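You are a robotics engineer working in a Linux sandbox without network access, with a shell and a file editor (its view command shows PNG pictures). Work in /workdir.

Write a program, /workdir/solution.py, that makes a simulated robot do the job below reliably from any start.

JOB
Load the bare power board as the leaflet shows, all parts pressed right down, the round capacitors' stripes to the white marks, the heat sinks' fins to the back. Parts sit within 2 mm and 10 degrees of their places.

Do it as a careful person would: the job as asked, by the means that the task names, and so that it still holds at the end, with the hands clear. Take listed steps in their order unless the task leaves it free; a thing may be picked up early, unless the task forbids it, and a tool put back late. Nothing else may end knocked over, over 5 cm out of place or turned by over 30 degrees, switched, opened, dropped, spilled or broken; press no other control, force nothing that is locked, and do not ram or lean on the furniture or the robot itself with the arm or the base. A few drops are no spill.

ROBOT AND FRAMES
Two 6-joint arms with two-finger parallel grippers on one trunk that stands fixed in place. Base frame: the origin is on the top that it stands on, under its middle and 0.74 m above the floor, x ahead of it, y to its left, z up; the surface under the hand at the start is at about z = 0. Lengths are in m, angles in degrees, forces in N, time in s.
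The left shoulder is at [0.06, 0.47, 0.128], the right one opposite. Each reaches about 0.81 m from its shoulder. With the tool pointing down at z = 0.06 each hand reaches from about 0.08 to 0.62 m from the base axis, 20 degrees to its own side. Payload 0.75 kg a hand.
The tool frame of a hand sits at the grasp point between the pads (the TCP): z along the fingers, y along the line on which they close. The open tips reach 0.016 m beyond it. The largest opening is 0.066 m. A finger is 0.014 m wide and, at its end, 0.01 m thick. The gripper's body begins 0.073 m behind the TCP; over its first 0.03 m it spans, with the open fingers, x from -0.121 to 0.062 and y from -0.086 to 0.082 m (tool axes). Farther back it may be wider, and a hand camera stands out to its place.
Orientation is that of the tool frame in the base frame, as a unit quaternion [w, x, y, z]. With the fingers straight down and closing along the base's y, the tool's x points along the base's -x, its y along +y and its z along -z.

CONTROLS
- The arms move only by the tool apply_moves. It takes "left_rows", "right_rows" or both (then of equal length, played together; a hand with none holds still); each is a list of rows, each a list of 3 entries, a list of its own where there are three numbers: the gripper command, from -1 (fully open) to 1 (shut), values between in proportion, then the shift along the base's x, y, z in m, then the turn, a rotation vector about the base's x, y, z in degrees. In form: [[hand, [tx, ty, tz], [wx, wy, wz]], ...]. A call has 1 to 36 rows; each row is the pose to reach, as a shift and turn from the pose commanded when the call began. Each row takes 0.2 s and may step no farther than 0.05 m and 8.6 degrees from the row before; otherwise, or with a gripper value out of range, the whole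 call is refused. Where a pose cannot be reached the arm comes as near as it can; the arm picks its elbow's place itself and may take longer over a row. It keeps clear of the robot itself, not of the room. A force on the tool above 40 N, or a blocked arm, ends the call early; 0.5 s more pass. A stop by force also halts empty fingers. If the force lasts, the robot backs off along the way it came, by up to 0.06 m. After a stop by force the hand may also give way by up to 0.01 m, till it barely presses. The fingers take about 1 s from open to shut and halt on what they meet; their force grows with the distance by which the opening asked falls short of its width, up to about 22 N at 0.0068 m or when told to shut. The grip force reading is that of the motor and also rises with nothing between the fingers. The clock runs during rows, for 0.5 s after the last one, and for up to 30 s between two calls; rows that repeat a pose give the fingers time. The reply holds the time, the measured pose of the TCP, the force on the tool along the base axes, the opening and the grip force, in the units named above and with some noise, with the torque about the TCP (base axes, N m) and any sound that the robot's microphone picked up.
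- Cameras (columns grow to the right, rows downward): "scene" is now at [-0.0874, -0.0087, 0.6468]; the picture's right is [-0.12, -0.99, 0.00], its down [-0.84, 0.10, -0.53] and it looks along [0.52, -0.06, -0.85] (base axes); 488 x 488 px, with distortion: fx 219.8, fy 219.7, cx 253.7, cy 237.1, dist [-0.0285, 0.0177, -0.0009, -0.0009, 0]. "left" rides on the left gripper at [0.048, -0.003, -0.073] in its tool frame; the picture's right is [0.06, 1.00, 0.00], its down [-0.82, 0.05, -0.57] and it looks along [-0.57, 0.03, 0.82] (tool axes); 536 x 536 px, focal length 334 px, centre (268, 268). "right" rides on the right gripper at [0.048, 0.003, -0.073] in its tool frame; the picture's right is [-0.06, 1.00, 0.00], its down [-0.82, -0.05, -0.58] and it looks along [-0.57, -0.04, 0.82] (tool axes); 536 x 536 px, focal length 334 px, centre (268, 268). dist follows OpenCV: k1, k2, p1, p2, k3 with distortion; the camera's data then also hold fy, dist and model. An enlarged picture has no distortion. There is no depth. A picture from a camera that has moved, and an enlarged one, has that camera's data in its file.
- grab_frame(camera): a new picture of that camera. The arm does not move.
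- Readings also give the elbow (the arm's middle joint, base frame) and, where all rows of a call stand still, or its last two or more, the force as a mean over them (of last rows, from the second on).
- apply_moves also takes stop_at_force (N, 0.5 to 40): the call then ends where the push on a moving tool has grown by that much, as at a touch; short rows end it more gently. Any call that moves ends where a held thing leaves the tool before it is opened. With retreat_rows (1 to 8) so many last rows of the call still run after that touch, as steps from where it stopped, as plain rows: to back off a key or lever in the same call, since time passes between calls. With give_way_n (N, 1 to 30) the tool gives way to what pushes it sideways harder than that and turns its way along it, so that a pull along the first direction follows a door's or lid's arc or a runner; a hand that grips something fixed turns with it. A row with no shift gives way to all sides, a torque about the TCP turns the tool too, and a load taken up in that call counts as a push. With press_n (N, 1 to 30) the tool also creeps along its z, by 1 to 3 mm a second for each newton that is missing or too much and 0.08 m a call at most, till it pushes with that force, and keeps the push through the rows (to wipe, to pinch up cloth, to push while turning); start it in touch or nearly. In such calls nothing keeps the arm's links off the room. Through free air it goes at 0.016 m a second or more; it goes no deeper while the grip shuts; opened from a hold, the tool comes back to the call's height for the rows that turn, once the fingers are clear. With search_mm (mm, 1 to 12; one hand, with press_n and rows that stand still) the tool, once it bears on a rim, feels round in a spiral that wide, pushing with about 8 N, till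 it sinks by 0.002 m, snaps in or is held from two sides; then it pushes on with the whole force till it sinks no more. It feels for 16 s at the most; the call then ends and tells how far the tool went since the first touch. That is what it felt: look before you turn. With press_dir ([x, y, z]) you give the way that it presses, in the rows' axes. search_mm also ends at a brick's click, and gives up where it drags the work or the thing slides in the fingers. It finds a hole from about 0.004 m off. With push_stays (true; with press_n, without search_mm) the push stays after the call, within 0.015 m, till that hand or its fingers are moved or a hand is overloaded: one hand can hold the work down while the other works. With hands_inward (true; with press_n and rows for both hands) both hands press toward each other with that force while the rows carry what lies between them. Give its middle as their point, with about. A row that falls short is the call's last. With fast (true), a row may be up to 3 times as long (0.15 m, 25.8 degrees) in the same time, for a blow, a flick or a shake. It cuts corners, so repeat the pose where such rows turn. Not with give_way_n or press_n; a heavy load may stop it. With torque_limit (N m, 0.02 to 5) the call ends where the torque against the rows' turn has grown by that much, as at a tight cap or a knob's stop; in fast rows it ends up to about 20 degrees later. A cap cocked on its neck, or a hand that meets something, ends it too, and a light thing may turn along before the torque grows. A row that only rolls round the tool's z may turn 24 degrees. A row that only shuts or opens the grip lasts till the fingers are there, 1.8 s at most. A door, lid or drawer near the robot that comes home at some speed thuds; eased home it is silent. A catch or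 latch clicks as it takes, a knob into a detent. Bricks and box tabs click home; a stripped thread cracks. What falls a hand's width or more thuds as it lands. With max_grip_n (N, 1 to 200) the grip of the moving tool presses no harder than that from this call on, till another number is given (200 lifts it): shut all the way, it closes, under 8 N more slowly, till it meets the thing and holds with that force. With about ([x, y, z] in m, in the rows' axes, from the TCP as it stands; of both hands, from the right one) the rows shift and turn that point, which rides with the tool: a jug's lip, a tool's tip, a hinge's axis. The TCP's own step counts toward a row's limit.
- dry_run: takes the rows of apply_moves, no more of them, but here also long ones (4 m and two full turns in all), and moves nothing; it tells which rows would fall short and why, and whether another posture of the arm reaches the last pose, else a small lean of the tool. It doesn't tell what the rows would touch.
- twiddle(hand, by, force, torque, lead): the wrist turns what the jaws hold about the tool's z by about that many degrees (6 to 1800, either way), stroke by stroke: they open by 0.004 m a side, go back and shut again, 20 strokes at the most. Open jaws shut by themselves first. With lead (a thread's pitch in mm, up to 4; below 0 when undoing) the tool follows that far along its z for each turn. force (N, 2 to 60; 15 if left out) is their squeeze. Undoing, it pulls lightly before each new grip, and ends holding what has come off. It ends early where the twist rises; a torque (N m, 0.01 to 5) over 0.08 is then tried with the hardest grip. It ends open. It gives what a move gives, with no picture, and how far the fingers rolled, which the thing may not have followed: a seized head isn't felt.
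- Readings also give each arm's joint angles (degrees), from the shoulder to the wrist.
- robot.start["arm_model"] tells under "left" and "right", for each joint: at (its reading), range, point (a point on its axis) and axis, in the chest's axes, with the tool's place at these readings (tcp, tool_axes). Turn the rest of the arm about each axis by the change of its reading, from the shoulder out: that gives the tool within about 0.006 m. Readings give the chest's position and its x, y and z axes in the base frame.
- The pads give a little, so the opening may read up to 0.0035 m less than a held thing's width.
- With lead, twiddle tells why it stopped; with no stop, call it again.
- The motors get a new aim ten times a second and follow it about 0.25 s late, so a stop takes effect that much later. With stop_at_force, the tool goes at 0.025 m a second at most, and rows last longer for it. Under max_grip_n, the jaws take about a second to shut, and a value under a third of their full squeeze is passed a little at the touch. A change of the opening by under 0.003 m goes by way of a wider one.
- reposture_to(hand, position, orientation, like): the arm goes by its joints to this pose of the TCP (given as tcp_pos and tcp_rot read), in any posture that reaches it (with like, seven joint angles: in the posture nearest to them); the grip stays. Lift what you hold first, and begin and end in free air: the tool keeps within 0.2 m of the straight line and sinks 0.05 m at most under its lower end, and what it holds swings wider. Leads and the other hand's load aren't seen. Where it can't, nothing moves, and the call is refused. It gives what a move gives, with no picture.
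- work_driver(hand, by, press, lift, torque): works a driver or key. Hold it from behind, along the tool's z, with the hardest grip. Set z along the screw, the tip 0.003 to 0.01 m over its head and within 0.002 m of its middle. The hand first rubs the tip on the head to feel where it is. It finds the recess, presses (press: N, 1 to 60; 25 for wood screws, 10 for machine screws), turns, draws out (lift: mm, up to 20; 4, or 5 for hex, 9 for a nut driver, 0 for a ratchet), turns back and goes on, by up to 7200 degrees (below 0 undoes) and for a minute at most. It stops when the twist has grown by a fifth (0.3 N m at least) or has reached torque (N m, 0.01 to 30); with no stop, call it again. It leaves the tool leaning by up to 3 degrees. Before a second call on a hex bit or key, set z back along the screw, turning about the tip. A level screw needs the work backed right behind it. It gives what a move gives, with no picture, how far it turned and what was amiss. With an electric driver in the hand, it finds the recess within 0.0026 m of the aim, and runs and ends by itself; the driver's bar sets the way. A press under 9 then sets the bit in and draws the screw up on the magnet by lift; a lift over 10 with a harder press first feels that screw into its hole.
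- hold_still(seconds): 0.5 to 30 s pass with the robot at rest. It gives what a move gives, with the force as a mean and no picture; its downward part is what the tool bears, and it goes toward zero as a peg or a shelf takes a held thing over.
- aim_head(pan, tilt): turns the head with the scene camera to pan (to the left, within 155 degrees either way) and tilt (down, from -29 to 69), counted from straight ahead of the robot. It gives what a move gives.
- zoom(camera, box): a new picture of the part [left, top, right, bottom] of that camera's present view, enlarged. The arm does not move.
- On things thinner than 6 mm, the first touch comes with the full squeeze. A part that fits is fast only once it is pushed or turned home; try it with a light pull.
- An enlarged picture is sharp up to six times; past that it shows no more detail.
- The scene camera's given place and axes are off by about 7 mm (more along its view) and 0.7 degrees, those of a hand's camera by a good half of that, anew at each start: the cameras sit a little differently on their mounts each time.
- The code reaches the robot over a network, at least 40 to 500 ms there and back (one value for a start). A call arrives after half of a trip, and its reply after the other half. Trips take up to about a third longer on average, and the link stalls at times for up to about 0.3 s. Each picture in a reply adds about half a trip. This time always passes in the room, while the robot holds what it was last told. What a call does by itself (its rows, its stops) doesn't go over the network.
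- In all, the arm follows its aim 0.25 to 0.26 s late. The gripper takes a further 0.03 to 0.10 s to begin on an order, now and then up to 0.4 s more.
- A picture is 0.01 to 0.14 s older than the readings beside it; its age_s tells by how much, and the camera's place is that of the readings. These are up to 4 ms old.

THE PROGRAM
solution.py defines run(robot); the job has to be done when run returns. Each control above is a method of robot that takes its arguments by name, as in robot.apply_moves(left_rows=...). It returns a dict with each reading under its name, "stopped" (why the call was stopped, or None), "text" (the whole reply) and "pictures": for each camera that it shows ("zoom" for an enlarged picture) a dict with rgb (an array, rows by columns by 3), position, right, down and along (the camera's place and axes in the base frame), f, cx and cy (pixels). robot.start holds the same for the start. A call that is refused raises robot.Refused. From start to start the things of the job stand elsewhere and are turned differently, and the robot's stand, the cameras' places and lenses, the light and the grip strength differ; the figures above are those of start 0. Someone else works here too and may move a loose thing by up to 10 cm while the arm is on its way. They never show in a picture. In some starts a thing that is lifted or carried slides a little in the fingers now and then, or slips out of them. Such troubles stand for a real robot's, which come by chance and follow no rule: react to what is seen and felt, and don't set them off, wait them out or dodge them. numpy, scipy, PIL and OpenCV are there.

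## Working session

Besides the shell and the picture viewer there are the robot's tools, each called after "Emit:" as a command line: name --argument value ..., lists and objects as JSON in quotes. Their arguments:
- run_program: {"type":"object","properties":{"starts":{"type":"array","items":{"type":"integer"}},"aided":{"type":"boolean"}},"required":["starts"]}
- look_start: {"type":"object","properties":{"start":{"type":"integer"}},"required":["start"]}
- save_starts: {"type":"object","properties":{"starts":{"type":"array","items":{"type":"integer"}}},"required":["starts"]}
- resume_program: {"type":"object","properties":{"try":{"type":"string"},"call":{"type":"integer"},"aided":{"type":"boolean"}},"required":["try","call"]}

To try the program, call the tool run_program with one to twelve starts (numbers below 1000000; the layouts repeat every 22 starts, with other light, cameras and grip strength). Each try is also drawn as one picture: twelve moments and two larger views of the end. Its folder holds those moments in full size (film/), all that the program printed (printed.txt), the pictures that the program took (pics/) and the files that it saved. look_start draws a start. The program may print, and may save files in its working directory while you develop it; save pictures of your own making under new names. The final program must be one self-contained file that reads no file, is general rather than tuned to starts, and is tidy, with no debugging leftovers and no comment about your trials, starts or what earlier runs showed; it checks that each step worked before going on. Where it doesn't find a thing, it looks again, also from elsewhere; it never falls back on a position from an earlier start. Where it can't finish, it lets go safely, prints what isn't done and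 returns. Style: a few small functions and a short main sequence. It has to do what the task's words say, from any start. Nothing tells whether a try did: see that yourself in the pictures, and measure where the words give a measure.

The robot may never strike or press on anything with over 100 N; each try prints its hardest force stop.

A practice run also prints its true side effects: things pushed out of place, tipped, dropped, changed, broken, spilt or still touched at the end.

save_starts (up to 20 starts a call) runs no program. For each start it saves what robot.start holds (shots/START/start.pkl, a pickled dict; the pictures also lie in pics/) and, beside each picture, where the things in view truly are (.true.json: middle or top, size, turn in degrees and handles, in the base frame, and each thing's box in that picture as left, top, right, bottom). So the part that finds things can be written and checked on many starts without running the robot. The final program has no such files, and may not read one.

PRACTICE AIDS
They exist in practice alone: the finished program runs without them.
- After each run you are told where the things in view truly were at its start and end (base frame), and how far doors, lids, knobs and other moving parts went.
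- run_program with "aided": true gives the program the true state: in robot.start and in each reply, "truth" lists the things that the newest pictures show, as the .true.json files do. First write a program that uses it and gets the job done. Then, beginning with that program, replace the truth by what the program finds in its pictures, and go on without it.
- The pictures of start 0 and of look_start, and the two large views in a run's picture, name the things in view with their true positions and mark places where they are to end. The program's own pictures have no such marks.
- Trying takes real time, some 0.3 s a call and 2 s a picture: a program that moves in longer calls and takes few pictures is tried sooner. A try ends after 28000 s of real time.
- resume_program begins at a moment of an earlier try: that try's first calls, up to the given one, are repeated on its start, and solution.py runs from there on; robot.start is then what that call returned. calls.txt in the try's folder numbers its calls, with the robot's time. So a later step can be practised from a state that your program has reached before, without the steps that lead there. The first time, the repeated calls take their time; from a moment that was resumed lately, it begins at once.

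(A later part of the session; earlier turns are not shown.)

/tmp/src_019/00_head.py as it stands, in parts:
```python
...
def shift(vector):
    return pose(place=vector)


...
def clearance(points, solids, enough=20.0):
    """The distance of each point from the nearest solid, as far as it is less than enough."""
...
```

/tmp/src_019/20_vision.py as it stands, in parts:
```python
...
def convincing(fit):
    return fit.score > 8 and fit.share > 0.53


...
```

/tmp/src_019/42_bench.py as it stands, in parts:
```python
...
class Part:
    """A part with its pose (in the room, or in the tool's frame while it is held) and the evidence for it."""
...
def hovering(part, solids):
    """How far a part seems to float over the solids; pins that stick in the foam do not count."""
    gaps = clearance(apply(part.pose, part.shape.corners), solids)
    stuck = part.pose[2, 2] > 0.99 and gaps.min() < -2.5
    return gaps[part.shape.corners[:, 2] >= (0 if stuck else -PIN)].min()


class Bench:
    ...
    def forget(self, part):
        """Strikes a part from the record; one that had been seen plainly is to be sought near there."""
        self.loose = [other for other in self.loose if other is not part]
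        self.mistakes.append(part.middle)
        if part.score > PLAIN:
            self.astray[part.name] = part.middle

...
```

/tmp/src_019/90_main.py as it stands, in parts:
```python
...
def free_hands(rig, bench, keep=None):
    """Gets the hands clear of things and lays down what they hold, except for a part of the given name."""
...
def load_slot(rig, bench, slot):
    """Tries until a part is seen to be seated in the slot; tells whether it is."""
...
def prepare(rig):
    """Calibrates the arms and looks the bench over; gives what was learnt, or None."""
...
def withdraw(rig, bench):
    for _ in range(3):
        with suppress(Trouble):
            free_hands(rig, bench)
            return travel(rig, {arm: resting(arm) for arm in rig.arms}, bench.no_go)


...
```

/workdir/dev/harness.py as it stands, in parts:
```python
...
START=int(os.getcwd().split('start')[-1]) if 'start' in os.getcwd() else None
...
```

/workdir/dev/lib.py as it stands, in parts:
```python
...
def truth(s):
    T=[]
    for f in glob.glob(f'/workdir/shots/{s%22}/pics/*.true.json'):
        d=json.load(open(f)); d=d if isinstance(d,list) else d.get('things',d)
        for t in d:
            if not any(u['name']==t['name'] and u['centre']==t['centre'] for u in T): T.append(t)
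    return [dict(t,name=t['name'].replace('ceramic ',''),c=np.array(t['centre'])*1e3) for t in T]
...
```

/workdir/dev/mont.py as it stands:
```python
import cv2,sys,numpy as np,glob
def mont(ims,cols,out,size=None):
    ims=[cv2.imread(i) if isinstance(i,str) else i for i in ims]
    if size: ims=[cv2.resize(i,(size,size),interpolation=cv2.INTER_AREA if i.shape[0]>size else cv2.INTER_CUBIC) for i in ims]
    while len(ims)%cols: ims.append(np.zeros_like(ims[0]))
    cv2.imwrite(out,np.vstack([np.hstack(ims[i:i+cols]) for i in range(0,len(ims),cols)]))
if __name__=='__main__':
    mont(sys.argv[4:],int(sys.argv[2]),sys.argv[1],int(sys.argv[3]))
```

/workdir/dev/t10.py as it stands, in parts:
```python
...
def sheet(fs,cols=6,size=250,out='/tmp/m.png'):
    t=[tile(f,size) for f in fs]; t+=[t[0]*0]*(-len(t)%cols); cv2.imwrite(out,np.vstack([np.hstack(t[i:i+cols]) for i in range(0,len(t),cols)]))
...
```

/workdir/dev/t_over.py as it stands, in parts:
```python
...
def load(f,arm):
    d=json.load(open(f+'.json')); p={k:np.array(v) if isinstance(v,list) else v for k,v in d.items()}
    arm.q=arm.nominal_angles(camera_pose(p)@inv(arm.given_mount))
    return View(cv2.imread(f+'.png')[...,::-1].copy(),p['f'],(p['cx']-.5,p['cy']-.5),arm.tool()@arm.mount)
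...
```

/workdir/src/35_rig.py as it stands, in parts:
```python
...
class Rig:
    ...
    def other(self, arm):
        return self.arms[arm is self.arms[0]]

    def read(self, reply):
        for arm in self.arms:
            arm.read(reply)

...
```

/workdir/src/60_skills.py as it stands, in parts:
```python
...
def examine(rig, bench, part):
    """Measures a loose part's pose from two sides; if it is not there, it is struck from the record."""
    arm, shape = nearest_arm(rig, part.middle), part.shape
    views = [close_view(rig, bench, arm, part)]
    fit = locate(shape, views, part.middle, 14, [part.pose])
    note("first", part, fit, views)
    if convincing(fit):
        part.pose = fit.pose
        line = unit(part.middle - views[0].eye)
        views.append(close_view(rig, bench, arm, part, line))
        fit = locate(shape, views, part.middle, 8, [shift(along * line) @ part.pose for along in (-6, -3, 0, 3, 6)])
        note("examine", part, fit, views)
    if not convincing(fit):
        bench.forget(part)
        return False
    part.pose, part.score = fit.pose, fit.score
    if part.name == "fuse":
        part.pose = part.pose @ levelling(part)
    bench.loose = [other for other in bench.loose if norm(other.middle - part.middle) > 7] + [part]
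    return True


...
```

View /tmp/m.png

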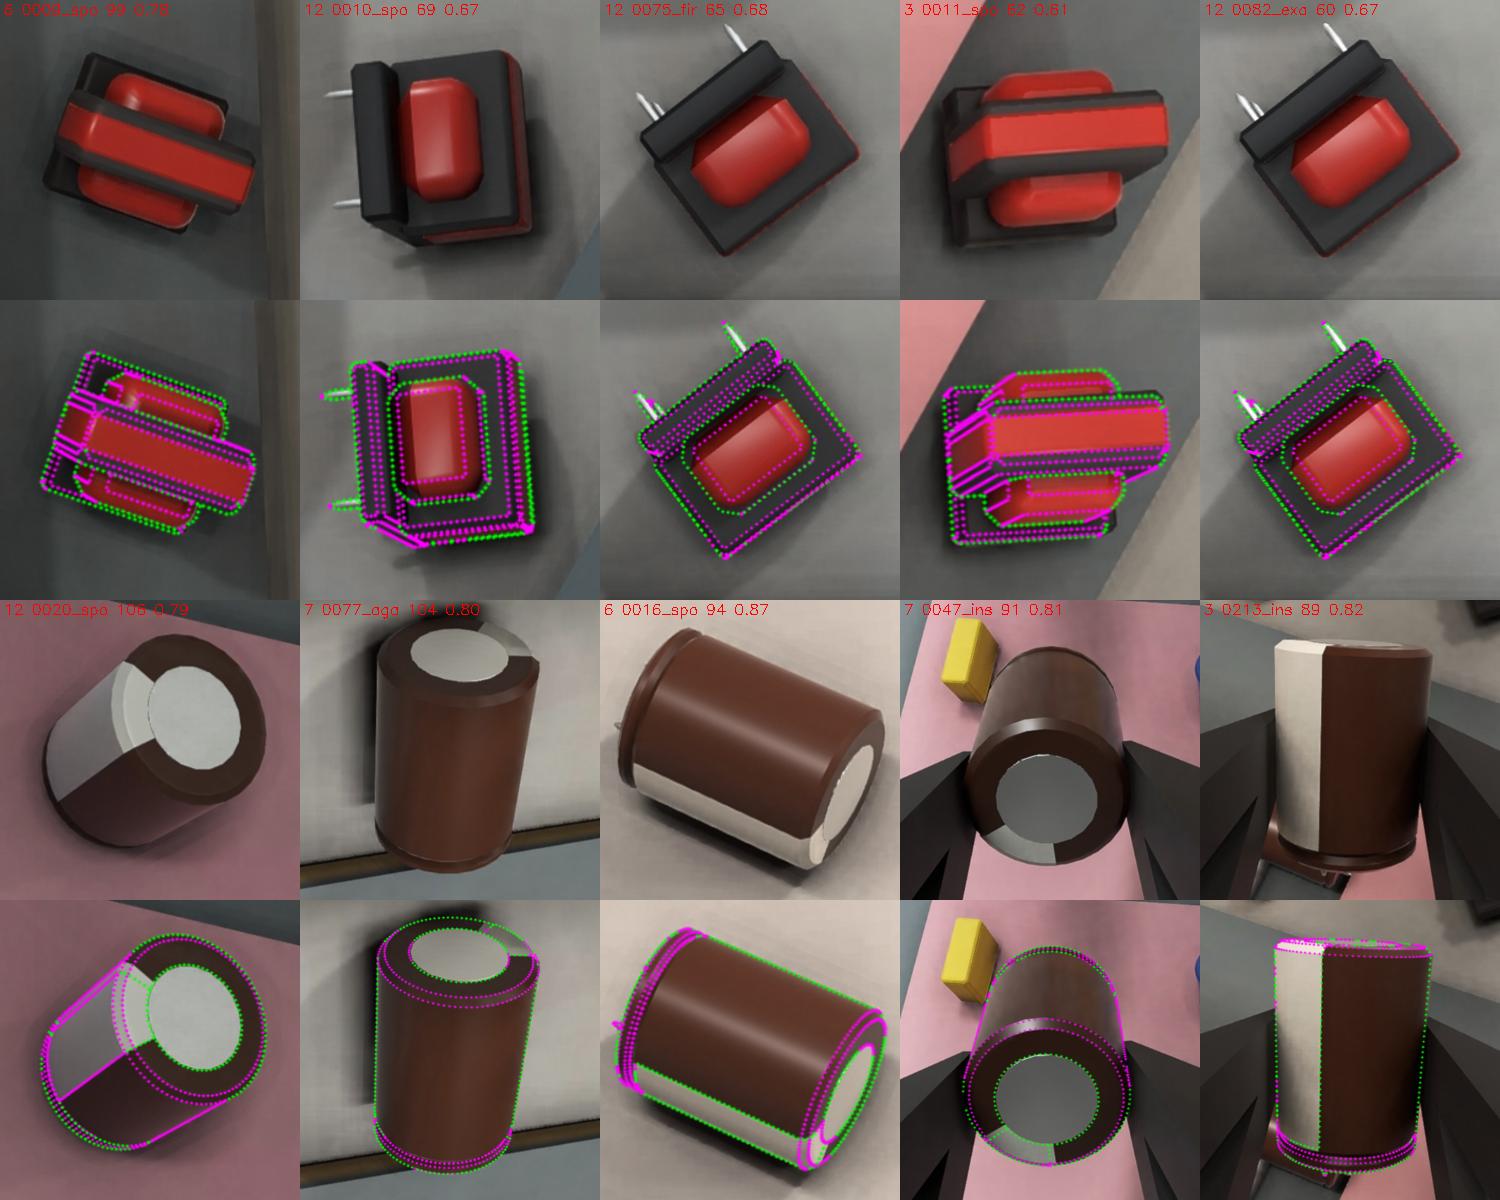

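```bash
cd /workdir/dev; python3 - <<'E'
from lib import *
import re
for f in sorted(glob.glob('../runs/019*/log.txt')):
    n=int(f.split('start')[1].split('/')[0]); tr=truth(n); out=[]
    for l in open(f):
        m=re.match(r'(\d+) \d+ (first|examine) ([a-z ]+) (-?\d+) ([\d.]+) at \(([-\d. ]+)\)',l)
        if m and int(m[4])>8 and float(m[5])>.45:
            c=np.array(m[6].split(),float); d=min([norm(t['c']-c) for t in tr if t['name']==m[3]]+[99])
            if d>8 and int(m[4])<(45 if m[2]=='first' else 75): out.append('%s %s %s %s %s'%(m[2][:3],m[3][:12],m[4],m[5],c.round().astype(int)))
    print(n,'; '.join(out))
E
```

```text
1 fir fuse 40 0.79 [486  35  10]; exa fuse 60 0.69 [484  37  12]; fir fuse 42 0.81 [484  37  11]; exa fuse 61 0.69 [484  37  13]; fir fuse 40 0.79 [484  37  11]; exa fuse 62 0.70 [484  37  12]; fir fuse 42 0.81 [484  37  11]; exa fuse 67 0.72 [484  37  12]; exa mains header 72 0.64 [158 252   8]
12 exa bridge recti 74 0.72 [389 526  19]
13 fir fuse 28 0.73 [361 428  20]; exa fuse 44 0.66 [362 427  17]
19 fir fuse 24 0.70 [ 380 -258   22]; exa fuse 45 0.66 [ 382 -260   18]; fir output heade 21 0.94 [ 428 -129   25]; exa output heade 56 0.74 [ 429 -126   33]; fir output heade 33 0.57 [ 424 -135   36]; exa output heade 21 0.60 [ 428 -127   34]; fir output heade 31 0.70 [ 428 -126   34]; exa output heade 12 0.47 [ 428 -126   32]
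3 fir ring choke 27 0.54 [ 273 -156   55]; fir ring choke 24 0.51 [428 -87  57]; fir ring choke 21 0.46 [320 428  21]; fir ring choke 13 0.52 [366  74  53]; fir ring choke 22 0.54 [317 427  16]; fir ring choke 12 0.47 [281  72  37]; fir ring choke 9 0.46 [143 110  14]; fir heat sink 43 0.52 [458 202  36]; exa heat sink 63 0.65 [416  -4  54]
5 fir fuse 32 0.75 [ 440 -253   20]; exa fuse 52 0.66 [ 441 -252   19]; fir fuse 30 0.73 [ 441 -253   21]; exa fuse 51 0.65 [ 442 -252   19]; fir fuse cover 32 0.77 [278 417  20]
6 
7 exa reservoir ca 25 0.66 [218 596  12]
```

```bash
cd /workdir/dev; grep -n "output header" ../runs/019_start19/log.txt | cut -c1-150 | head -20; python3 - <<'E'
from t10 import *
fs=[f for f in sorted(glob.glob('/workdir/runs/019_start19/dbg/*.pkl')) if pickle.load(open(f,'rb'))[0]=='output header'][:5]
sheet(fs,5,300)
E
```

```text
25:74 224 spot output header 22 0.57 at (418.4 -130.3 13.4) moved (0.0 0.0 0.0) (0.0 0.0 0.0)
43:98 335 spot output header 2 0.40 at (510.0 -303.4 11.4) moved (-0.0 0.0 0.0) (0.0 0.0 0.0)
226:338 840 first output header 21 0.94 at (428.2 -128.7 25.4) moved (4.5 4.5 -2.2) (33.4 -4.5 -13.1)
227:340 845 examine output header 56 0.74 at (428.7 -125.9 32.9) moved (0.5 2.8 7.5) (-3.3 -9.3 4.0)
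229:340 845 room output header (428.7 -119.9 30.4)(0.7 -100.4 149.3)
230:there is no room to grasp the output header; trying again
232:342 849 first output header 33 0.57 at (423.8 -134.8 35.7) moved (-4.9 -8.9 2.8) (-61.2 16.9 14.8)
233:344 855 examine output header 21 0.60 at (428.2 -126.6 33.7) moved (4.4 8.2 -2.0) (-8.2 160.8 -10.4)
235:344 855 room output header (428.5 -125.1 40.0)(166.4 1.4 -3.6)
236:there is no room to grasp the output header; trying again
238:346 860 first output header 31 0.70 at (428.2 -126.0 33.7) moved (-0.0 0.6 0.0) (-101.8 1.9 7.0)
239:348 866 examine output header 12 0.47 at (428.5 -126.1 31.8) moved (0.3 -0.1 -2.0) (-0.4 -5.6 0.2)
242:351 872 spot output header -16 0.49 at (424.9 -31.6 48.6) moved (-0.0 -0.0 -0.0) (0.0 0.0 -0.0)
243:352 872 spot output header -9 0.36 at (358.3 -96.3 51.0) moved (-0.0 -0.0 0.0) (0.0 -0.0 0.0)
244:353 872 spot output header -13 0.32 at (407.9 54.6 43.4) moved (0.0 0.0 -0.0) (0.0 0.0 -0.0)
245:354 872 spot output header -24 0.27 at (362.3 -47.5 43.7) moved (-0.0 -0.0 0.0) (-0.0 0.0 -0.0)
246:355 872 spot output header 4 0.44 at (279.7 -89.2 44.0) moved (0.0 0.0 -0.0) (0.0 -0.0 0.0)
247:356 872 spot output header -11 0.28 at (361.6 53.4 44.5) moved (0.0 0.0 0.0) (0.0 -0.0 0.0)
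248:357 872 spot output header -9 0.36 at (313.8 -96.3 50.8) moved (-0.0 -0.0 0.0) (-0.0 0.0 0.0)
249:358 872 spot output header -8 0.35 at (264.0 -34.9 44.7) moved (0.0 -0.0 0.0) (0.0 0.0 -0.0)
```

View /tmp/m.png

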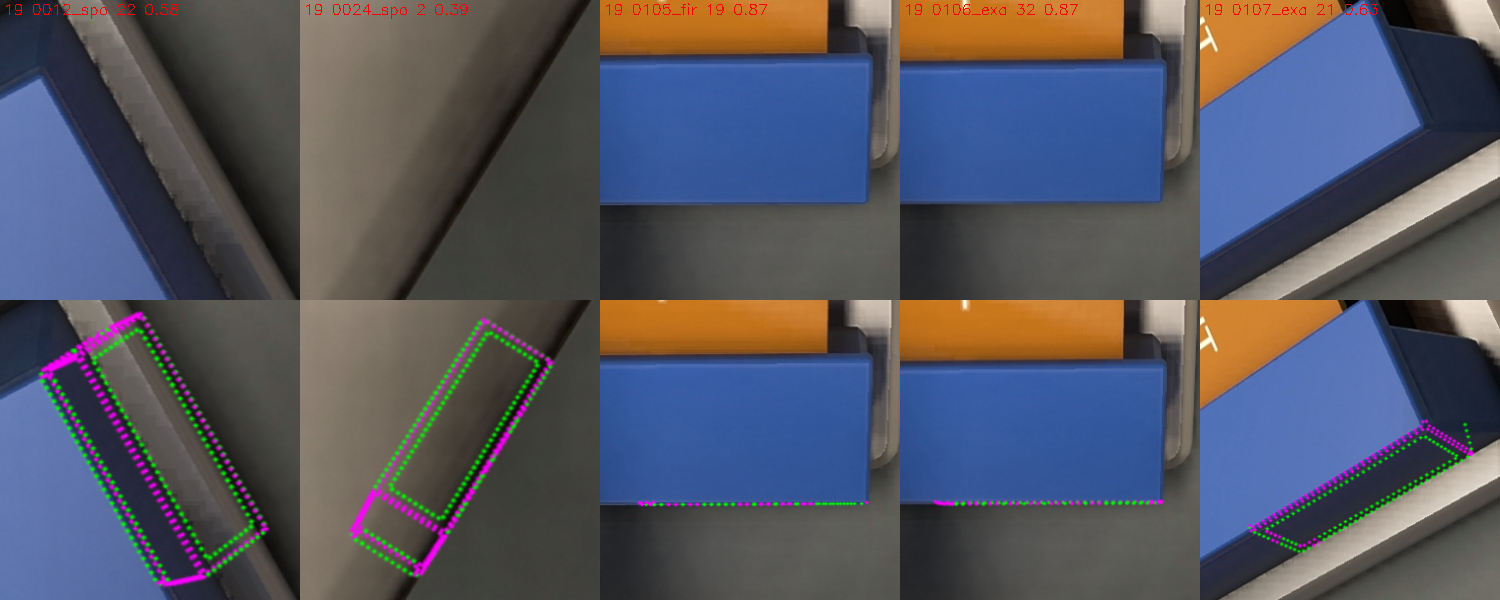

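```bash
cd /workdir; python3 - <<'E'
p='src/20_vision.py'; s=open(p).read()
s=s.replace('''    return fit.score > 8 and fit.share > 0.53''','''    return fit.score > 8 and fit.share + min(fit.score, 80) / 1000 > 0.555''')
open(p,'w').write(s)
p='src/60_skills.py'; s=open(p).read()
s=s.replace('''    if not convincing(fit):
        bench.forget(part)
        return False
    part.pose, part.score = fit.pose, fit.score
''','''    if not convincing(fit) or hovering(Part(part.name, fit.pose), bench.holder) < -6:
        bench.forget(part)
        return False
    part.pose, part.score = fit.pose, fit.score
''')
s=s.replace('''    bench.loose = [other for other in bench.loose if norm(other.middle - part.middle) > 7] + [part]
''','''    bench.loose = [other for other in bench.loose if clearance(other.middle, [part.solid]) > 1] + [part]
''')
open(p,'w').write(s)
E
cat > dev/exp11.py <<'E'
TRIES=5
def run(robot):
    if START in NULL:
        for _ in range(60): robot.hold_still(seconds=30)
        return
    rig=Rig(robot); bench=prepare(rig)
    for slot in SLOTS:
        t=robot.t; ok=load_slot(rig,bench,slot); print('RESULT',slot.name,ok,'%.0f %.0f'%(robot.t,robot.t-t))
        if not ok:
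            with suppress(Trouble): free_hands(rig,bench)
    withdraw(rig,bench)
NULL=(3,)
E
cd dev; python3 - <<'E'
from lib import *
p=Part('fuse',shift((1,2,3))); print(clearance(p.middle,[p.solid]), clearance(p.middle+50,[p.solid])>1)
E
cd ..; python3 dev/build.py dev/exp11.py dev/harness.py; (sleep 4500; touch /workdir/STOP) >/dev/null 2>&1 & echo $! > /tmp/stopper.pid
```

```text
-3.15 True
2369 lines
```

Emit:
run_program --starts '[5,9,16,13,4,17,2,3]' --aided true

```text
start 5: the program crashed; ended at 2824 s after 1688 calls; force stops 0; side effects: none; picture: runs/025_start5/film.png
truly, at the start (base frame, m): bare power board middle [0.358, 0.022, 0.026], turned 99.0 degrees; main transformer middle [0.157, 0.294, 0.017], turned -75.0 degrees; standby transformer middle [0.319, -0.47, 0.012], turned 64.0 degrees; output capacitor middle [0.375, -0.142, 0.015], turned -177.0 degrees; output capacitor middle [0.411, -0.452, 0.015], turned 85.0 degrees; output capacitor middle [0.35, 0.315, 0.025], turned -90.0 degrees; line choke middle [0.171, 0.337, 0.013], turned -173.0 degrees; ring choke middle [0.167, 0.038, 0.007], turned -168.0 degrees; mains capacitor middle [0.539, -0.244, 0.006], turned 108.0 degrees; mains capacitor middle [0.204, -0.219, 0.013], turned 70.0 degrees; relay middle [0.506, -0.178, 0.018], turned -90.0 degrees; output header middle [0.206, -0.277, 0.012], turned -10.0 degrees; heat sink middle [0.199, -0.364, 0.015], turned 89.0 degrees; reservoir capacitor middle [0.161, 0.184, 0.012], turned -119.0 degrees; reservoir capacitor middle [0.196, 0.435, 0.019], turned -90.0 degrees; ceramic fuse middle [0.259, -0.196, 0.018], turned -167.0 degrees
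truly, at the end (base frame, m): bare power board middle [0.358, 0.023, 0.026], turned 99.0 degrees; main transformer middle [0.34, 0.028, 0.05], turned -81.0 degrees; standby transformer middle [0.418, 0.08, 0.045], turned 99.0 degrees; output capacitor middle [0.331, 0.082, 0.047], turned 100.0 degrees; output capacitor middle [0.325, 0.121, 0.047], turned 101.0 degrees; output capacitor middle [0.371, 0.129, 0.047], turned 98.0 degrees; line choke middle [0.403, -0.067, 0.047], turned -81.0 degrees; ring choke middle [0.378, 0.081, 0.048], turned -81.0 degrees; mains capacitor middle [0.425, 0.034, 0.044], turned 99.0 degrees; mains capacitor middle [0.394, -0.018, 0.044], turned -81.0 degrees; relay middle [0.386, 0.032, 0.043], turned 99.0 degrees; bridge rectifier middle [0.504, 0.346, 0.01], turned 143.0 degrees; mains header middle [0.333, 0.22, 0.02], turned -47.0 degrees; output header middle [0.41, 0.132, 0.041], turned 99.0 degrees; heat sink middle [0.298, -0.022, 0.05], turned 99.0 degrees; heat sink middle [0.286, 0.052, 0.05], turned 99.0 degrees
stopped by hand

start 9: the program ran to its end; ended at 2524 s after 1181 calls; force stops 0; side effects: none; picture: runs/025_start9/film.png
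truly, at the start (base frame, m): bare power board middle [0.403, 0.023, 0.026], turned -88.0 degrees; main transformer middle [0.537, 0.334, 0.02], turned 172.0 degrees; standby transformer middle [0.148, -0.32, 0.012], turned -144.0 degrees; output capacitor middle [0.35, -0.2, 0.025], turned -90.0 degrees; output capacitor middle [0.36, -0.425, 0.015], turned -62.0 degrees; output capacitor middle [0.35, 0.315, 0.025], turned -90.0 degrees; line choke middle [0.168, 0.098, 0.009], turned -65.0 degrees; ring choke middle [0.162, -0.238, 0.007], turned 90.0 degrees; mains capacitor middle [0.472, -0.173, 0.022], turned -51.0 degrees; mains capacitor middle [0.161, -0.184, 0.006], turned 74.0 degrees; relay middle [0.273, -0.016, 0.018], turned 118.0 degrees; bridge rectifier middle [0.189, 0.308, 0.01], turned -110.0 degrees; mains header middle [0.492, 0.446, 0.012], turned -15.0 degrees; output header middle [0.487, -0.273, 0.017], turned 173.0 degrees; heat sink middle [0.516, 0.277, 0.013], turned 99.0 degrees; heat sink middle [0.271, -0.462, 0.008], turned -6.0 degrees
truly, at the end (base frame, m): bare power board middle [0.4, 0.02, 0.026], turned -88.0 degrees; main transformer middle [0.417, 0.012, 0.05], turned -88.0 degrees; standby transformer middle [0.332, -0.029, 0.045], turned -88.0 degrees; output capacitor middle [0.419, -0.041, 0.047], turned -90.0 degrees; output capacitor middle [0.42, -0.081, 0.047], turned -89.0 degrees; output capacitor middle [0.373, -0.083, 0.047], turned -89.0 degrees; line choke middle [0.367, 0.115, 0.047], turned 92.0 degrees; ring choke middle [0.371, -0.035, 0.048], turned -88.0 degrees; mains capacitor middle [0.368, 0.065, 0.044], turned 92.0 degrees; mains capacitor middle [0.331, 0.018, 0.044], turned 92.0 degrees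; relay middle [0.37, 0.015, 0.043], turned 92.0 degrees; bridge rectifier middle [0.461, 0.12, 0.044], turned -88.0 degrees; mains header middle [0.328, 0.122, 0.041], turned -88.0 degrees; output header middle [0.334, -0.082, 0.041], turned -88.0 degrees; heat sink middle [0.465, 0.057, 0.05], turned -88.0 degrees; heat sink middle [0.467, -0.018, 0.05], turned -89.0 degrees

start 16: the program ran to its end; ended at 2625 s after 1421 calls; force stops 0; side effects: none; picture: runs/025_start16/film.png
truly, at the start (base frame, m): bare power board middle [0.35, 0.015, 0.026], turned -90.0 degrees; main transformer middle [0.44, 0.475, 0.02], turned 31.0 degrees; standby transformer middle [0.527, -0.251, 0.01], turned 70.0 degrees; output capacitor middle [0.35, -0.2, 0.025], turned -90.0 degrees; output capacitor middle [0.309, -0.486, 0.008], turned 58.0 degrees; output capacitor middle [0.35, 0.315, 0.025], turned -90.0 degrees; line choke middle [0.203, 0.368, 0.016], turned 75.0 degrees; ring choke middle [0.158, -0.267, 0.007], turned 127.0 degrees; mains capacitor middle [0.445, -0.2, 0.022], turned -90.0 degrees; mains capacitor middle [0.141, -0.2, 0.006], turned 156.0 degrees; relay middle [0.283, -0.484, 0.011], turned -18.0 degrees; bridge rectifier middle [0.185, 0.303, 0.009], turned -43.0 degrees; mains header middle [0.541, 0.241, 0.005], turned 43.0 degrees; output header middle [0.508, -0.389, 0.012], turned 24.0 degrees; reservoir capacitor middle [0.233, 0.163, 0.02], turned -172.0 degrees; reservoir capacitor middle [0.196, 0.439, 0.019], turned -90.0 degrees
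truly, at the end (base frame, m): bare power board middle [0.349, 0.014, 0.026], turned -90.0 degrees; main transformer middle [0.366, 0.006, 0.05], turned -90.0 degrees; standby transformer middle [0.28, -0.033, 0.045], turned -90.0 degrees; output capacitor middle [0.366, -0.088, 0.047], turned -91.0 degrees; output capacitor middle [0.319, -0.088, 0.047], turned -88.0 degrees; output capacitor middle [0.366, -0.048, 0.047], turned -89.0 degrees; line choke middle [0.319, 0.11, 0.047], turned -90.0 degrees; ring choke middle [0.319, -0.04, 0.048], turned -91.0 degrees; mains capacitor middle [0.28, 0.014, 0.044], turned -90.0 degrees; mains capacitor middle [0.319, 0.06, 0.044], turned -90.0 degrees; relay middle [0.319, 0.01, 0.043], turned 90.0 degrees; bridge rectifier middle [0.185, 0.303, 0.008], turned -43.0 degrees; mains header middle [0.28, 0.118, 0.041], turned -90.0 degrees; output header middle [0.28, -0.086, 0.041], turned 90.0 degrees; heat sink middle [0.415, 0.049, 0.05], turned -90.0 degrees; heat sink middle [0.415, -0.026, 0.05], turned -90.0 degrees

start 13: the program ran to its end; ended at 2432 s after 1247 calls; force stops 1, the hardest at 40 N; side effects: none; picture: runs/025_start13/film.png
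truly, at the start (base frame, m): bare power board middle [0.3, 0.065, 0.026], turned -90.0 degrees; main transformer middle [0.442, 0.351, 0.026], turned 175.0 degrees; standby transformer middle [0.373, -0.401, 0.012], turned -48.0 degrees; output capacitor middle [0.3, -0.15, 0.025], turned -90.0 degrees; output capacitor middle [0.258, -0.405, 0.015], turned 132.0 degrees; output capacitor middle [0.3, 0.365, 0.025], turned -90.0 degrees; line choke middle [0.152, 0.359, 0.016], turned -35.0 degrees; mains capacitor middle [0.355, -0.09, 0.015], turned 3.0 degrees; mains capacitor middle [0.108, -0.124, 0.006], turned 112.0 degrees; bridge rectifier middle [0.239, 0.233, 0.01], turned 85.0 degrees; output header middle [0.179, -0.407, 0.005], turned -159.0 degrees; heat sink middle [0.473, 0.427, 0.008], turned -89.0 degrees; heat sink middle [0.114, -0.24, 0.012], turned 150.0 degrees; reservoir capacitor middle [0.278, 0.543, 0.02], turned 179.0 degrees; ceramic fuse middle [0.433, 0.165, 0.01], turned 40.0 degrees; fuse cover middle [0.328, 0.295, 0.022], turned 120.0 degrees
truly, at the end (base frame, m): bare power board middle [0.299, 0.063, 0.026], turned -90.0 degrees; main transformer middle [0.317, 0.055, 0.05], turned 90.0 degrees; standby transformer middle [0.23, 0.016, 0.045], turned -90.0 degrees; output capacitor middle [0.269, -0.039, 0.047], turned -91.0 degrees; output capacitor middle [0.316, 0.002, 0.047], turned -91.0 degrees; output capacitor middle [0.316, -0.038, 0.047], turned -90.0 degrees; line choke middle [0.269, 0.16, 0.047], turned 90.0 degrees; ring choke middle [0.269, 0.01, 0.048], turned -90.0 degrees; mains capacitor middle [0.231, 0.064, 0.044], turned 90.0 degrees; mains capacitor middle [0.269, 0.11, 0.044], turned -90.0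 degrees; relay middle [0.27, 0.06, 0.043], turned -91.0 degrees; bridge rectifier middle [0.363, 0.162, 0.044], turned -91.0 degrees; mains header middle [0.23, 0.168, 0.041], turned 90.0 degrees; output header middle [0.231, -0.037, 0.041], turned -90.0 degrees; heat sink middle [0.366, 0.023, 0.05], turned -90.0 degrees; heat sink middle [0.366, 0.098, 0.05], turned -90.0 degrees

start 4: the program crashed; ended at 3347 s after 1540 calls; force stops 0; side effects: none; picture: runs/025_start4/film.png
truly, at the start (base frame, m): bare power board middle [0.35, 0.115, 0.026], turned -90.0 degrees; main transformer middle [0.409, 0.573, 0.02], turned -104.0 degrees; standby transformer middle [0.292, -0.358, 0.012], turned -155.0 degrees; output capacitor middle [0.35, -0.1, 0.025], turned -90.0 degrees; output capacitor middle [0.359, -0.359, 0.008], turned -17.0 degrees; output capacitor middle [0.35, 0.415, 0.025], turned -90.0 degrees; ring choke middle [0.196, -0.314, 0.014], turned 37.0 degrees; mains capacitor middle [0.517, -0.149, 0.015], turned -179.0 degrees; mains capacitor middle [0.255, -0.1, 0.022], turned -90.0 degrees; relay middle [0.126, -0.094, 0.011], turned -179.0 degrees; bridge rectifier middle [0.382, 0.598, 0.003], turned 105.0 degrees; mains header middle [0.345, 0.553, 0.012], turned -144.0 degrees; output header middle [0.334, -0.321, 0.012], turned -175.0 degrees; heat sink middle [0.499, 0.454, 0.022], turned 23.0 degrees; heat sink middle [0.192, -0.246, 0.021], turned 168.0 degrees; reservoir capacitor middle [0.153, 0.303, 0.02], turned -106.0 degrees
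truly, at the end (base frame, m): bare power board middle [0.35, 0.115, 0.026], turned -90.0 degrees; main transformer middle [0.367, 0.107, 0.05], turned 90.0 degrees; standby transformer middle [0.281, 0.068, 0.045], turned 90.0 degrees; output capacitor middle [0.32, 0.013, 0.047], turned -90.0 degrees; output capacitor middle [0.367, 0.013, 0.047], turned -90.0 degrees; output capacitor middle [0.367, 0.053, 0.047], turned -90.0 degrees; ring choke middle [0.32, 0.061, 0.048], turned -90.0 degrees; mains capacitor middle [0.281, 0.115, 0.044], turned -90.0 degrees; relay middle [0.32, 0.111, 0.043], turned -90.0 degrees; bridge rectifier middle [0.44, -0.216, 0.018], turned 0.0 degrees; output header middle [0.281, 0.015, 0.041], turned -90.0 degrees; heat sink middle [0.416, 0.15, 0.05], turned -90.0 degrees; heat sink middle [0.416, 0.075, 0.05], turned -90.0 degrees; reservoir capacitor middle [0.153, 0.303, 0.02], turned -106.0 degrees; reservoir capacitor middle [0.311, 0.614, 0.013], turned 97.0 degrees; job board middle [0.35, 0.115, 0.008], turned -90.0 degrees
stopped by hand

start 17: the program ran to its end; ended at 2698 s after 1428 calls; force stops 0; side effects: none; picture: runs/025_start17/film.png
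truly, at the start (base frame, m): bare power board middle [0.35, 0.015, 0.026], turned -90.0 degrees; main transformer middle [0.515, 0.444, 0.02], turned -74.0 degrees; standby transformer middle [0.549, -0.223, 0.012], turned -93.0 degrees; output capacitor middle [0.35, -0.2, 0.025], turned -90.0 degrees; output capacitor middle [0.35, 0.315, 0.025], turned -90.0 degrees; line choke middle [0.484, 0.031, 0.016], turned -119.0 degrees; ring choke middle [0.499, -0.372, 0.014], turned 29.0 degrees; mains capacitor middle [0.447, -0.146, 0.013], turned 167.0 degrees; mains capacitor middle [0.175, -0.208, 0.006], turned 178.0 degrees; relay middle [0.175, -0.291, 0.011], turned 40.0 degrees; bridge rectifier middle [0.337, 0.484, 0.003], turned 173.0 degrees; mains header middle [0.172, 0.369, 0.005], turned -101.0 degrees; output header middle [0.172, -0.382, 0.005], turned 30.0 degrees; heat sink middle [0.532, 0.335, 0.012], turned -14.0 degrees; heat sink middle [0.197, -0.442, 0.014], turned 162.0 degrees; reservoir capacitor middle [0.2, 0.196, 0.02], turned -12.0 degrees
truly, at the end (base frame, m): bare power board middle [0.349, 0.015, 0.026], turned -90.0 degrees; main transformer middle [0.366, 0.007, 0.05], turned -90.0 degrees; standby transformer middle [0.28, -0.032, 0.045], turned 90.0 degrees; output capacitor middle [0.366, -0.047, 0.047], turned -91.0 degrees; output capacitor middle [0.366, -0.087, 0.047], turned -91.0 degrees; output capacitor middle [0.319, -0.087, 0.047], turned -90.0 degrees; line choke middle [0.319, 0.111, 0.047], turned -90.0 degrees; ring choke middle [0.319, -0.039, 0.048], turned -90.0 degrees; mains capacitor middle [0.28, 0.015, 0.044], turned -90.0 degrees; mains capacitor middle [0.319, 0.061, 0.044], turned -90.0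 degrees; relay middle [0.319, 0.011, 0.043], turned 90.0 degrees; bridge rectifier middle [0.413, 0.113, 0.044], turned -91.0 degrees; mains header middle [0.28, 0.119, 0.041], turned 90.0 degrees; output header middle [0.28, -0.085, 0.041], turned -90.0 degrees; heat sink middle [0.415, 0.05, 0.05], turned -90.0 degrees; heat sink middle [0.415, -0.025, 0.05], turned -91.0 degrees

start 2: the program ran to its end; ended at 2269 s after 1083 calls; force stops 0; side effects: none; picture: runs/025_start2/film.png
truly, at the start (base frame, m): bare power board middle [0.35, 0.015, 0.026], turned -90.0 degrees; main transformer middle [0.37, 0.48, 0.021], turned -74.0 degrees; standby transformer middle [0.547, -0.36, 0.012], turned -9.0 degrees; output capacitor middle [0.35, -0.2, 0.025], turned -90.0 degrees; output capacitor middle [0.392, -0.432, 0.015], turned -71.0 degrees; output capacitor middle [0.35, 0.315, 0.025], turned -90.0 degrees; line choke middle [0.348, 0.177, 0.016], turned -172.0 degrees; ring choke middle [0.263, -0.46, 0.007], turned -78.0 degrees; mains capacitor middle [0.445, -0.2, 0.022], turned -90.0 degrees; mains capacitor middle [0.153, -0.217, 0.006], turned 74.0 degrees; relay middle [0.419, -0.423, 0.015], turned -110.0 degrees; bridge rectifier middle [0.499, 0.221, 0.01], turned -173.0 degrees; mains header middle [0.48, 0.159, 0.012], turned -29.0 degrees; output header middle [0.528, -0.254, 0.005], turned -167.0 degrees; heat sink middle [0.521, 0.317, 0.013], turned -144.0 degrees; heat sink middle [0.239, -0.324, 0.032], turned 18.0 degrees
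truly, at the end (base frame, m): bare power board middle [0.35, 0.015, 0.026], turned -90.0 degrees; main transformer middle [0.367, 0.007, 0.05], turned 90.0 degrees; standby transformer middle [0.281, -0.032, 0.045], turned -90.0 degrees; output capacitor middle [0.367, -0.047, 0.047], turned -91.0 degrees; output capacitor middle [0.32, -0.087, 0.047], turned -93.0 degrees; output capacitor middle [0.367, -0.087, 0.047], turned -90.0 degrees; line choke middle [0.32, 0.111, 0.047], turned 90.0 degrees; ring choke middle [0.32, -0.039, 0.048], turned 90.0 degrees; mains capacitor middle [0.282, 0.015, 0.044], turned -90.0 degrees; mains capacitor middle [0.321, 0.061, 0.044], turned 90.0 degrees; relay middle [0.32, 0.011, 0.043], turned -90.0 degrees; bridge rectifier middle [0.414, 0.113, 0.044], turned -92.0 degrees; mains header middle [0.281, 0.119, 0.041], turned -90.0 degrees; output header middle [0.281, -0.085, 0.041], turned -90.0 degrees; heat sink middle [0.417, 0.05, 0.05], turned -90.0 degrees; heat sink middle [0.417, -0.025, 0.05], turned -90.0 degrees

start 3: the program ran to its end; ended at 1849 s after 60 calls; force stops 0; side effects: none; picture: runs/025_start3/film.png
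truly, at the start (base frame, m): bare power board middle [0.35, -0.035, 0.026], turned -90.0 degrees; main transformer middle [0.46, 0.443, 0.017], turned -5.0 degrees; standby transformer middle [0.209, -0.261, 0.019], turned -144.0 degrees; output capacitor middle [0.27, -0.188, 0.015], turned 95.0 degrees; output capacitor middle [0.35, -0.42, 0.025], turned -90.0 degrees; output capacitor middle [0.35, 0.265, 0.025], turned -90.0 degrees; line choke middle [0.138, 0.149, 0.009], turned 38.0 degrees; ring choke middle [0.454, -0.492, 0.011], turned 38.0 degrees; mains capacitor middle [0.445, -0.25, 0.022], turned -90.0 degrees; mains capacitor middle [0.165, -0.22, 0.006], turned 118.0 degrees; relay middle [0.378, -0.197, 0.015], turned -154.0 degrees; bridge rectifier middle [0.13, 0.116, 0.003], turned 132.0 degrees; mains header middle [0.167, 0.033, 0.005], turned 7.0 degrees; output header middle [0.353, -0.479, 0.012], turned 41.0 degrees; heat sink middle [0.499, 0.236, 0.022], turned -15.0 degrees; heat sink middle [0.197, -0.471, 0.022], turned -101.0 degrees
truly, at the end (base frame, m): bare power board middle [0.35, -0.035, 0.026], turned -90.0 degrees; main transformer middle [0.46, 0.443, 0.017], turned -5.0 degrees; standby transformer middle [0.209, -0.261, 0.019], turned -144.0 degrees; output capacitor middle [0.27, -0.188, 0.015], turned 95.0 degrees; output capacitor middle [0.35, -0.42, 0.025], turned -90.0 degrees; output capacitor middle [0.35, 0.265, 0.025], turned -90.0 degrees; line choke middle [0.138, 0.149, 0.009], turned 38.0 degrees; ring choke middle [0.454, -0.492, 0.011], turned 38.0 degrees; mains capacitor middle [0.445, -0.25, 0.022], turned -90.0 degrees; mains capacitor middle [0.165, -0.22, 0.006], turned 118.0 degrees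; relay middle [0.378, -0.197, 0.015], turned -154.0 degrees; bridge rectifier middle [0.13, 0.116, 0.003], turned 132.0 degrees; mains header middle [0.167, 0.033, 0.005], turned 7.0 degrees; output header middle [0.353, -0.479, 0.012], turned 41.0 degrees; heat sink middle [0.499, 0.236, 0.022], turned -15.0 degrees; heat sink middle [0.197, -0.471, 0.022], turned -101.0 degrees
```

```bash
cd /workdir; rm -f STOP; for s in 2 4 5 9 13 16 17; do echo "== $s: $(grep -m1 checkpoint runs/025_start$s/log.txt | cut -c1-70)"; grep -E "^RESULT" runs/025_start$s/log.txt | awk '{printf "%s%s ", $NF, ($(NF-2)=="True"?"":"(FAIL "$2" "$3")")}'; echo; grep "trying again" runs/025_start$s/log.txt | sed 's/; trying again//' | cut -c1-110 | uniq -c; grep checkpoint runs/025_start$s/log.txt | tail -1; done
```

```text
== 2: 143 460 checkpoint ==== filled 0 loose 28 cpu 308 rss 220 wall 17:39
264 44 112 98 116 71 60 59 64 85 54 60 96 62 68 130 70 100 189(FAIL reservoir capacitor) 
      1 the fingers missed the fuse
      1 the fuse has not stayed in its place
      5 the fingers did not get round the reservoir capacitor
1067 2228 checkpoint ==== filled 18 loose 10 cpu 852 rss 240 wall 18:18
== 4: 133 496 checkpoint ==== filled 0 loose 20 cpu 288 rss 219 wall 17:36
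269 63 84 118 220(FAIL bridge rectifier) 68 71 946 113 127 76 108 100 77 144 84 143 
      1 the fingers did not get round the fuse
      1 the fingers did not get round the bridge rectifier
      1 the bridge rectifier has moved
      1 the bridge rectifier is not seen between the fingers
      1 the bridge rectifier has moved
      1 the fingers did not get round the bridge rectifier
      1 no mains capacitor was found
      1 the ring choke has moved
      1 the heat sink lies badly in the fingers
1535 3319 checkpoint ==== filled 16 loose 5 cpu 873 rss 229 wall 18:30
== 5: 141 426 checkpoint ==== filled 0 loose 25 cpu 292 rss 218 wall 17:35
50 80 93 299(FAIL mains header) 109(FAIL bridge rectifier) 514 65 69 151 76 77 91 58 174 55 57 143 98 
      1 the mains header has not stayed in its place
      1 there is no room to grasp the mains header
      1 the fingers did not get round the mains header
      1 there is no room to grasp the mains header
      1 the fingers did not get round the mains header
      5 the fingers did not get round the bridge rectifier
      1 no relay was found
      1 the relay does not go in
      1 the fingers missed the relay
      1 the fingers did not get round the relay
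      2 the fingers did not get round the ring choke
      1 the standby transformer is not seen between the fingers
      1 the fingers did not get round the standby transformer
      1 the fingers did not get round the heat sink
      1 the fingers missed the heat sink
1618 2687 checkpoint ==== filled 16 loose 10 cpu 939 rss 228 wall 18:28
== 9: 141 530 checkpoint ==== filled 0 loose 23 cpu 358 rss 219 wall 17:38
330 52 52 87 108 61 71 72 90 96 63 198 89 67 118 108 116 114 99 
      1 the output capacitor is not seen between the fingers
1131 2421 checkpoint ==== filled 18 loose 2 cpu 907 rss 233 wall 18:21
== 13: 150 457 checkpoint ==== filled 0 loose 22 cpu 314 rss 220 wall 17:36
185 47 98 87 162 63 69 69 63 118 93 55 74 55 74 81 282 175 121 
      1 the fuse does not go right down
      1 a move was stopped (stopped in row 3 (left hand): the force on the tool passed its limit at 40 N (the readings
      1 a step is out of the right arm's reach
      2 the heat sink has slipped out of the fingers
      1 no free way for the right arm
      1 the reservoir capacitor lies badly in the fingers
      1 the fingers did not get round the reservoir capacitor
1207 2367 checkpoint ==== filled 18 loose 2 cpu 876 rss 246 wall 18:20
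== 16: 130 410 checkpoint ==== filled 0 loose 24 cpu 275 rss 220 wall 17:34
190(FAIL fuse False) 46 51 240 124(FAIL bridge rectifier) 68 59 47 94 125 56 56 138 86 360 59 197 127 84 
      5 the fingers did not get round the fuse
      1 there is no room to grasp the mains header
      5 the fingers did not get round the bridge rectifier
      1 the ring choke has moved
      1 the heat sink is not seen between the fingers
1374 2537 checkpoint ==== filled 16 loose 9 cpu 982 rss 235 wall 18:25
== 17: 143 415 checkpoint ==== filled 0 loose 25 cpu 284 rss 219 wall 17:35
105(FAIL fuse False) 124 108 107 71 51 89 67 74 92 66 125 82 86 145 137 212 280 244 
      1 the fuse cannot be passed on
      1 the fuse lies badly in the fingers
      1 the fuse cannot be passed on
      1 the fuse lies badly in the fingers
      1 the fuse cannot be passed on
      1 the fingers missed the fuse cover
      1 the fingers did not get round the fuse cover
      1 the fuse cover cannot be passed on
      1 the output capacitor is not seen between the fingers
      1 the main transformer has slipped out of the fingers
      1 the heat sink is not seen between the fingers
      3 the reservoir capacitor lies badly in the fingers
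      1 a step is out of the left arm's reach
1372 2590 checkpoint ==== filled 17 loose 5 cpu 1030 rss 237 wall 18:26
```

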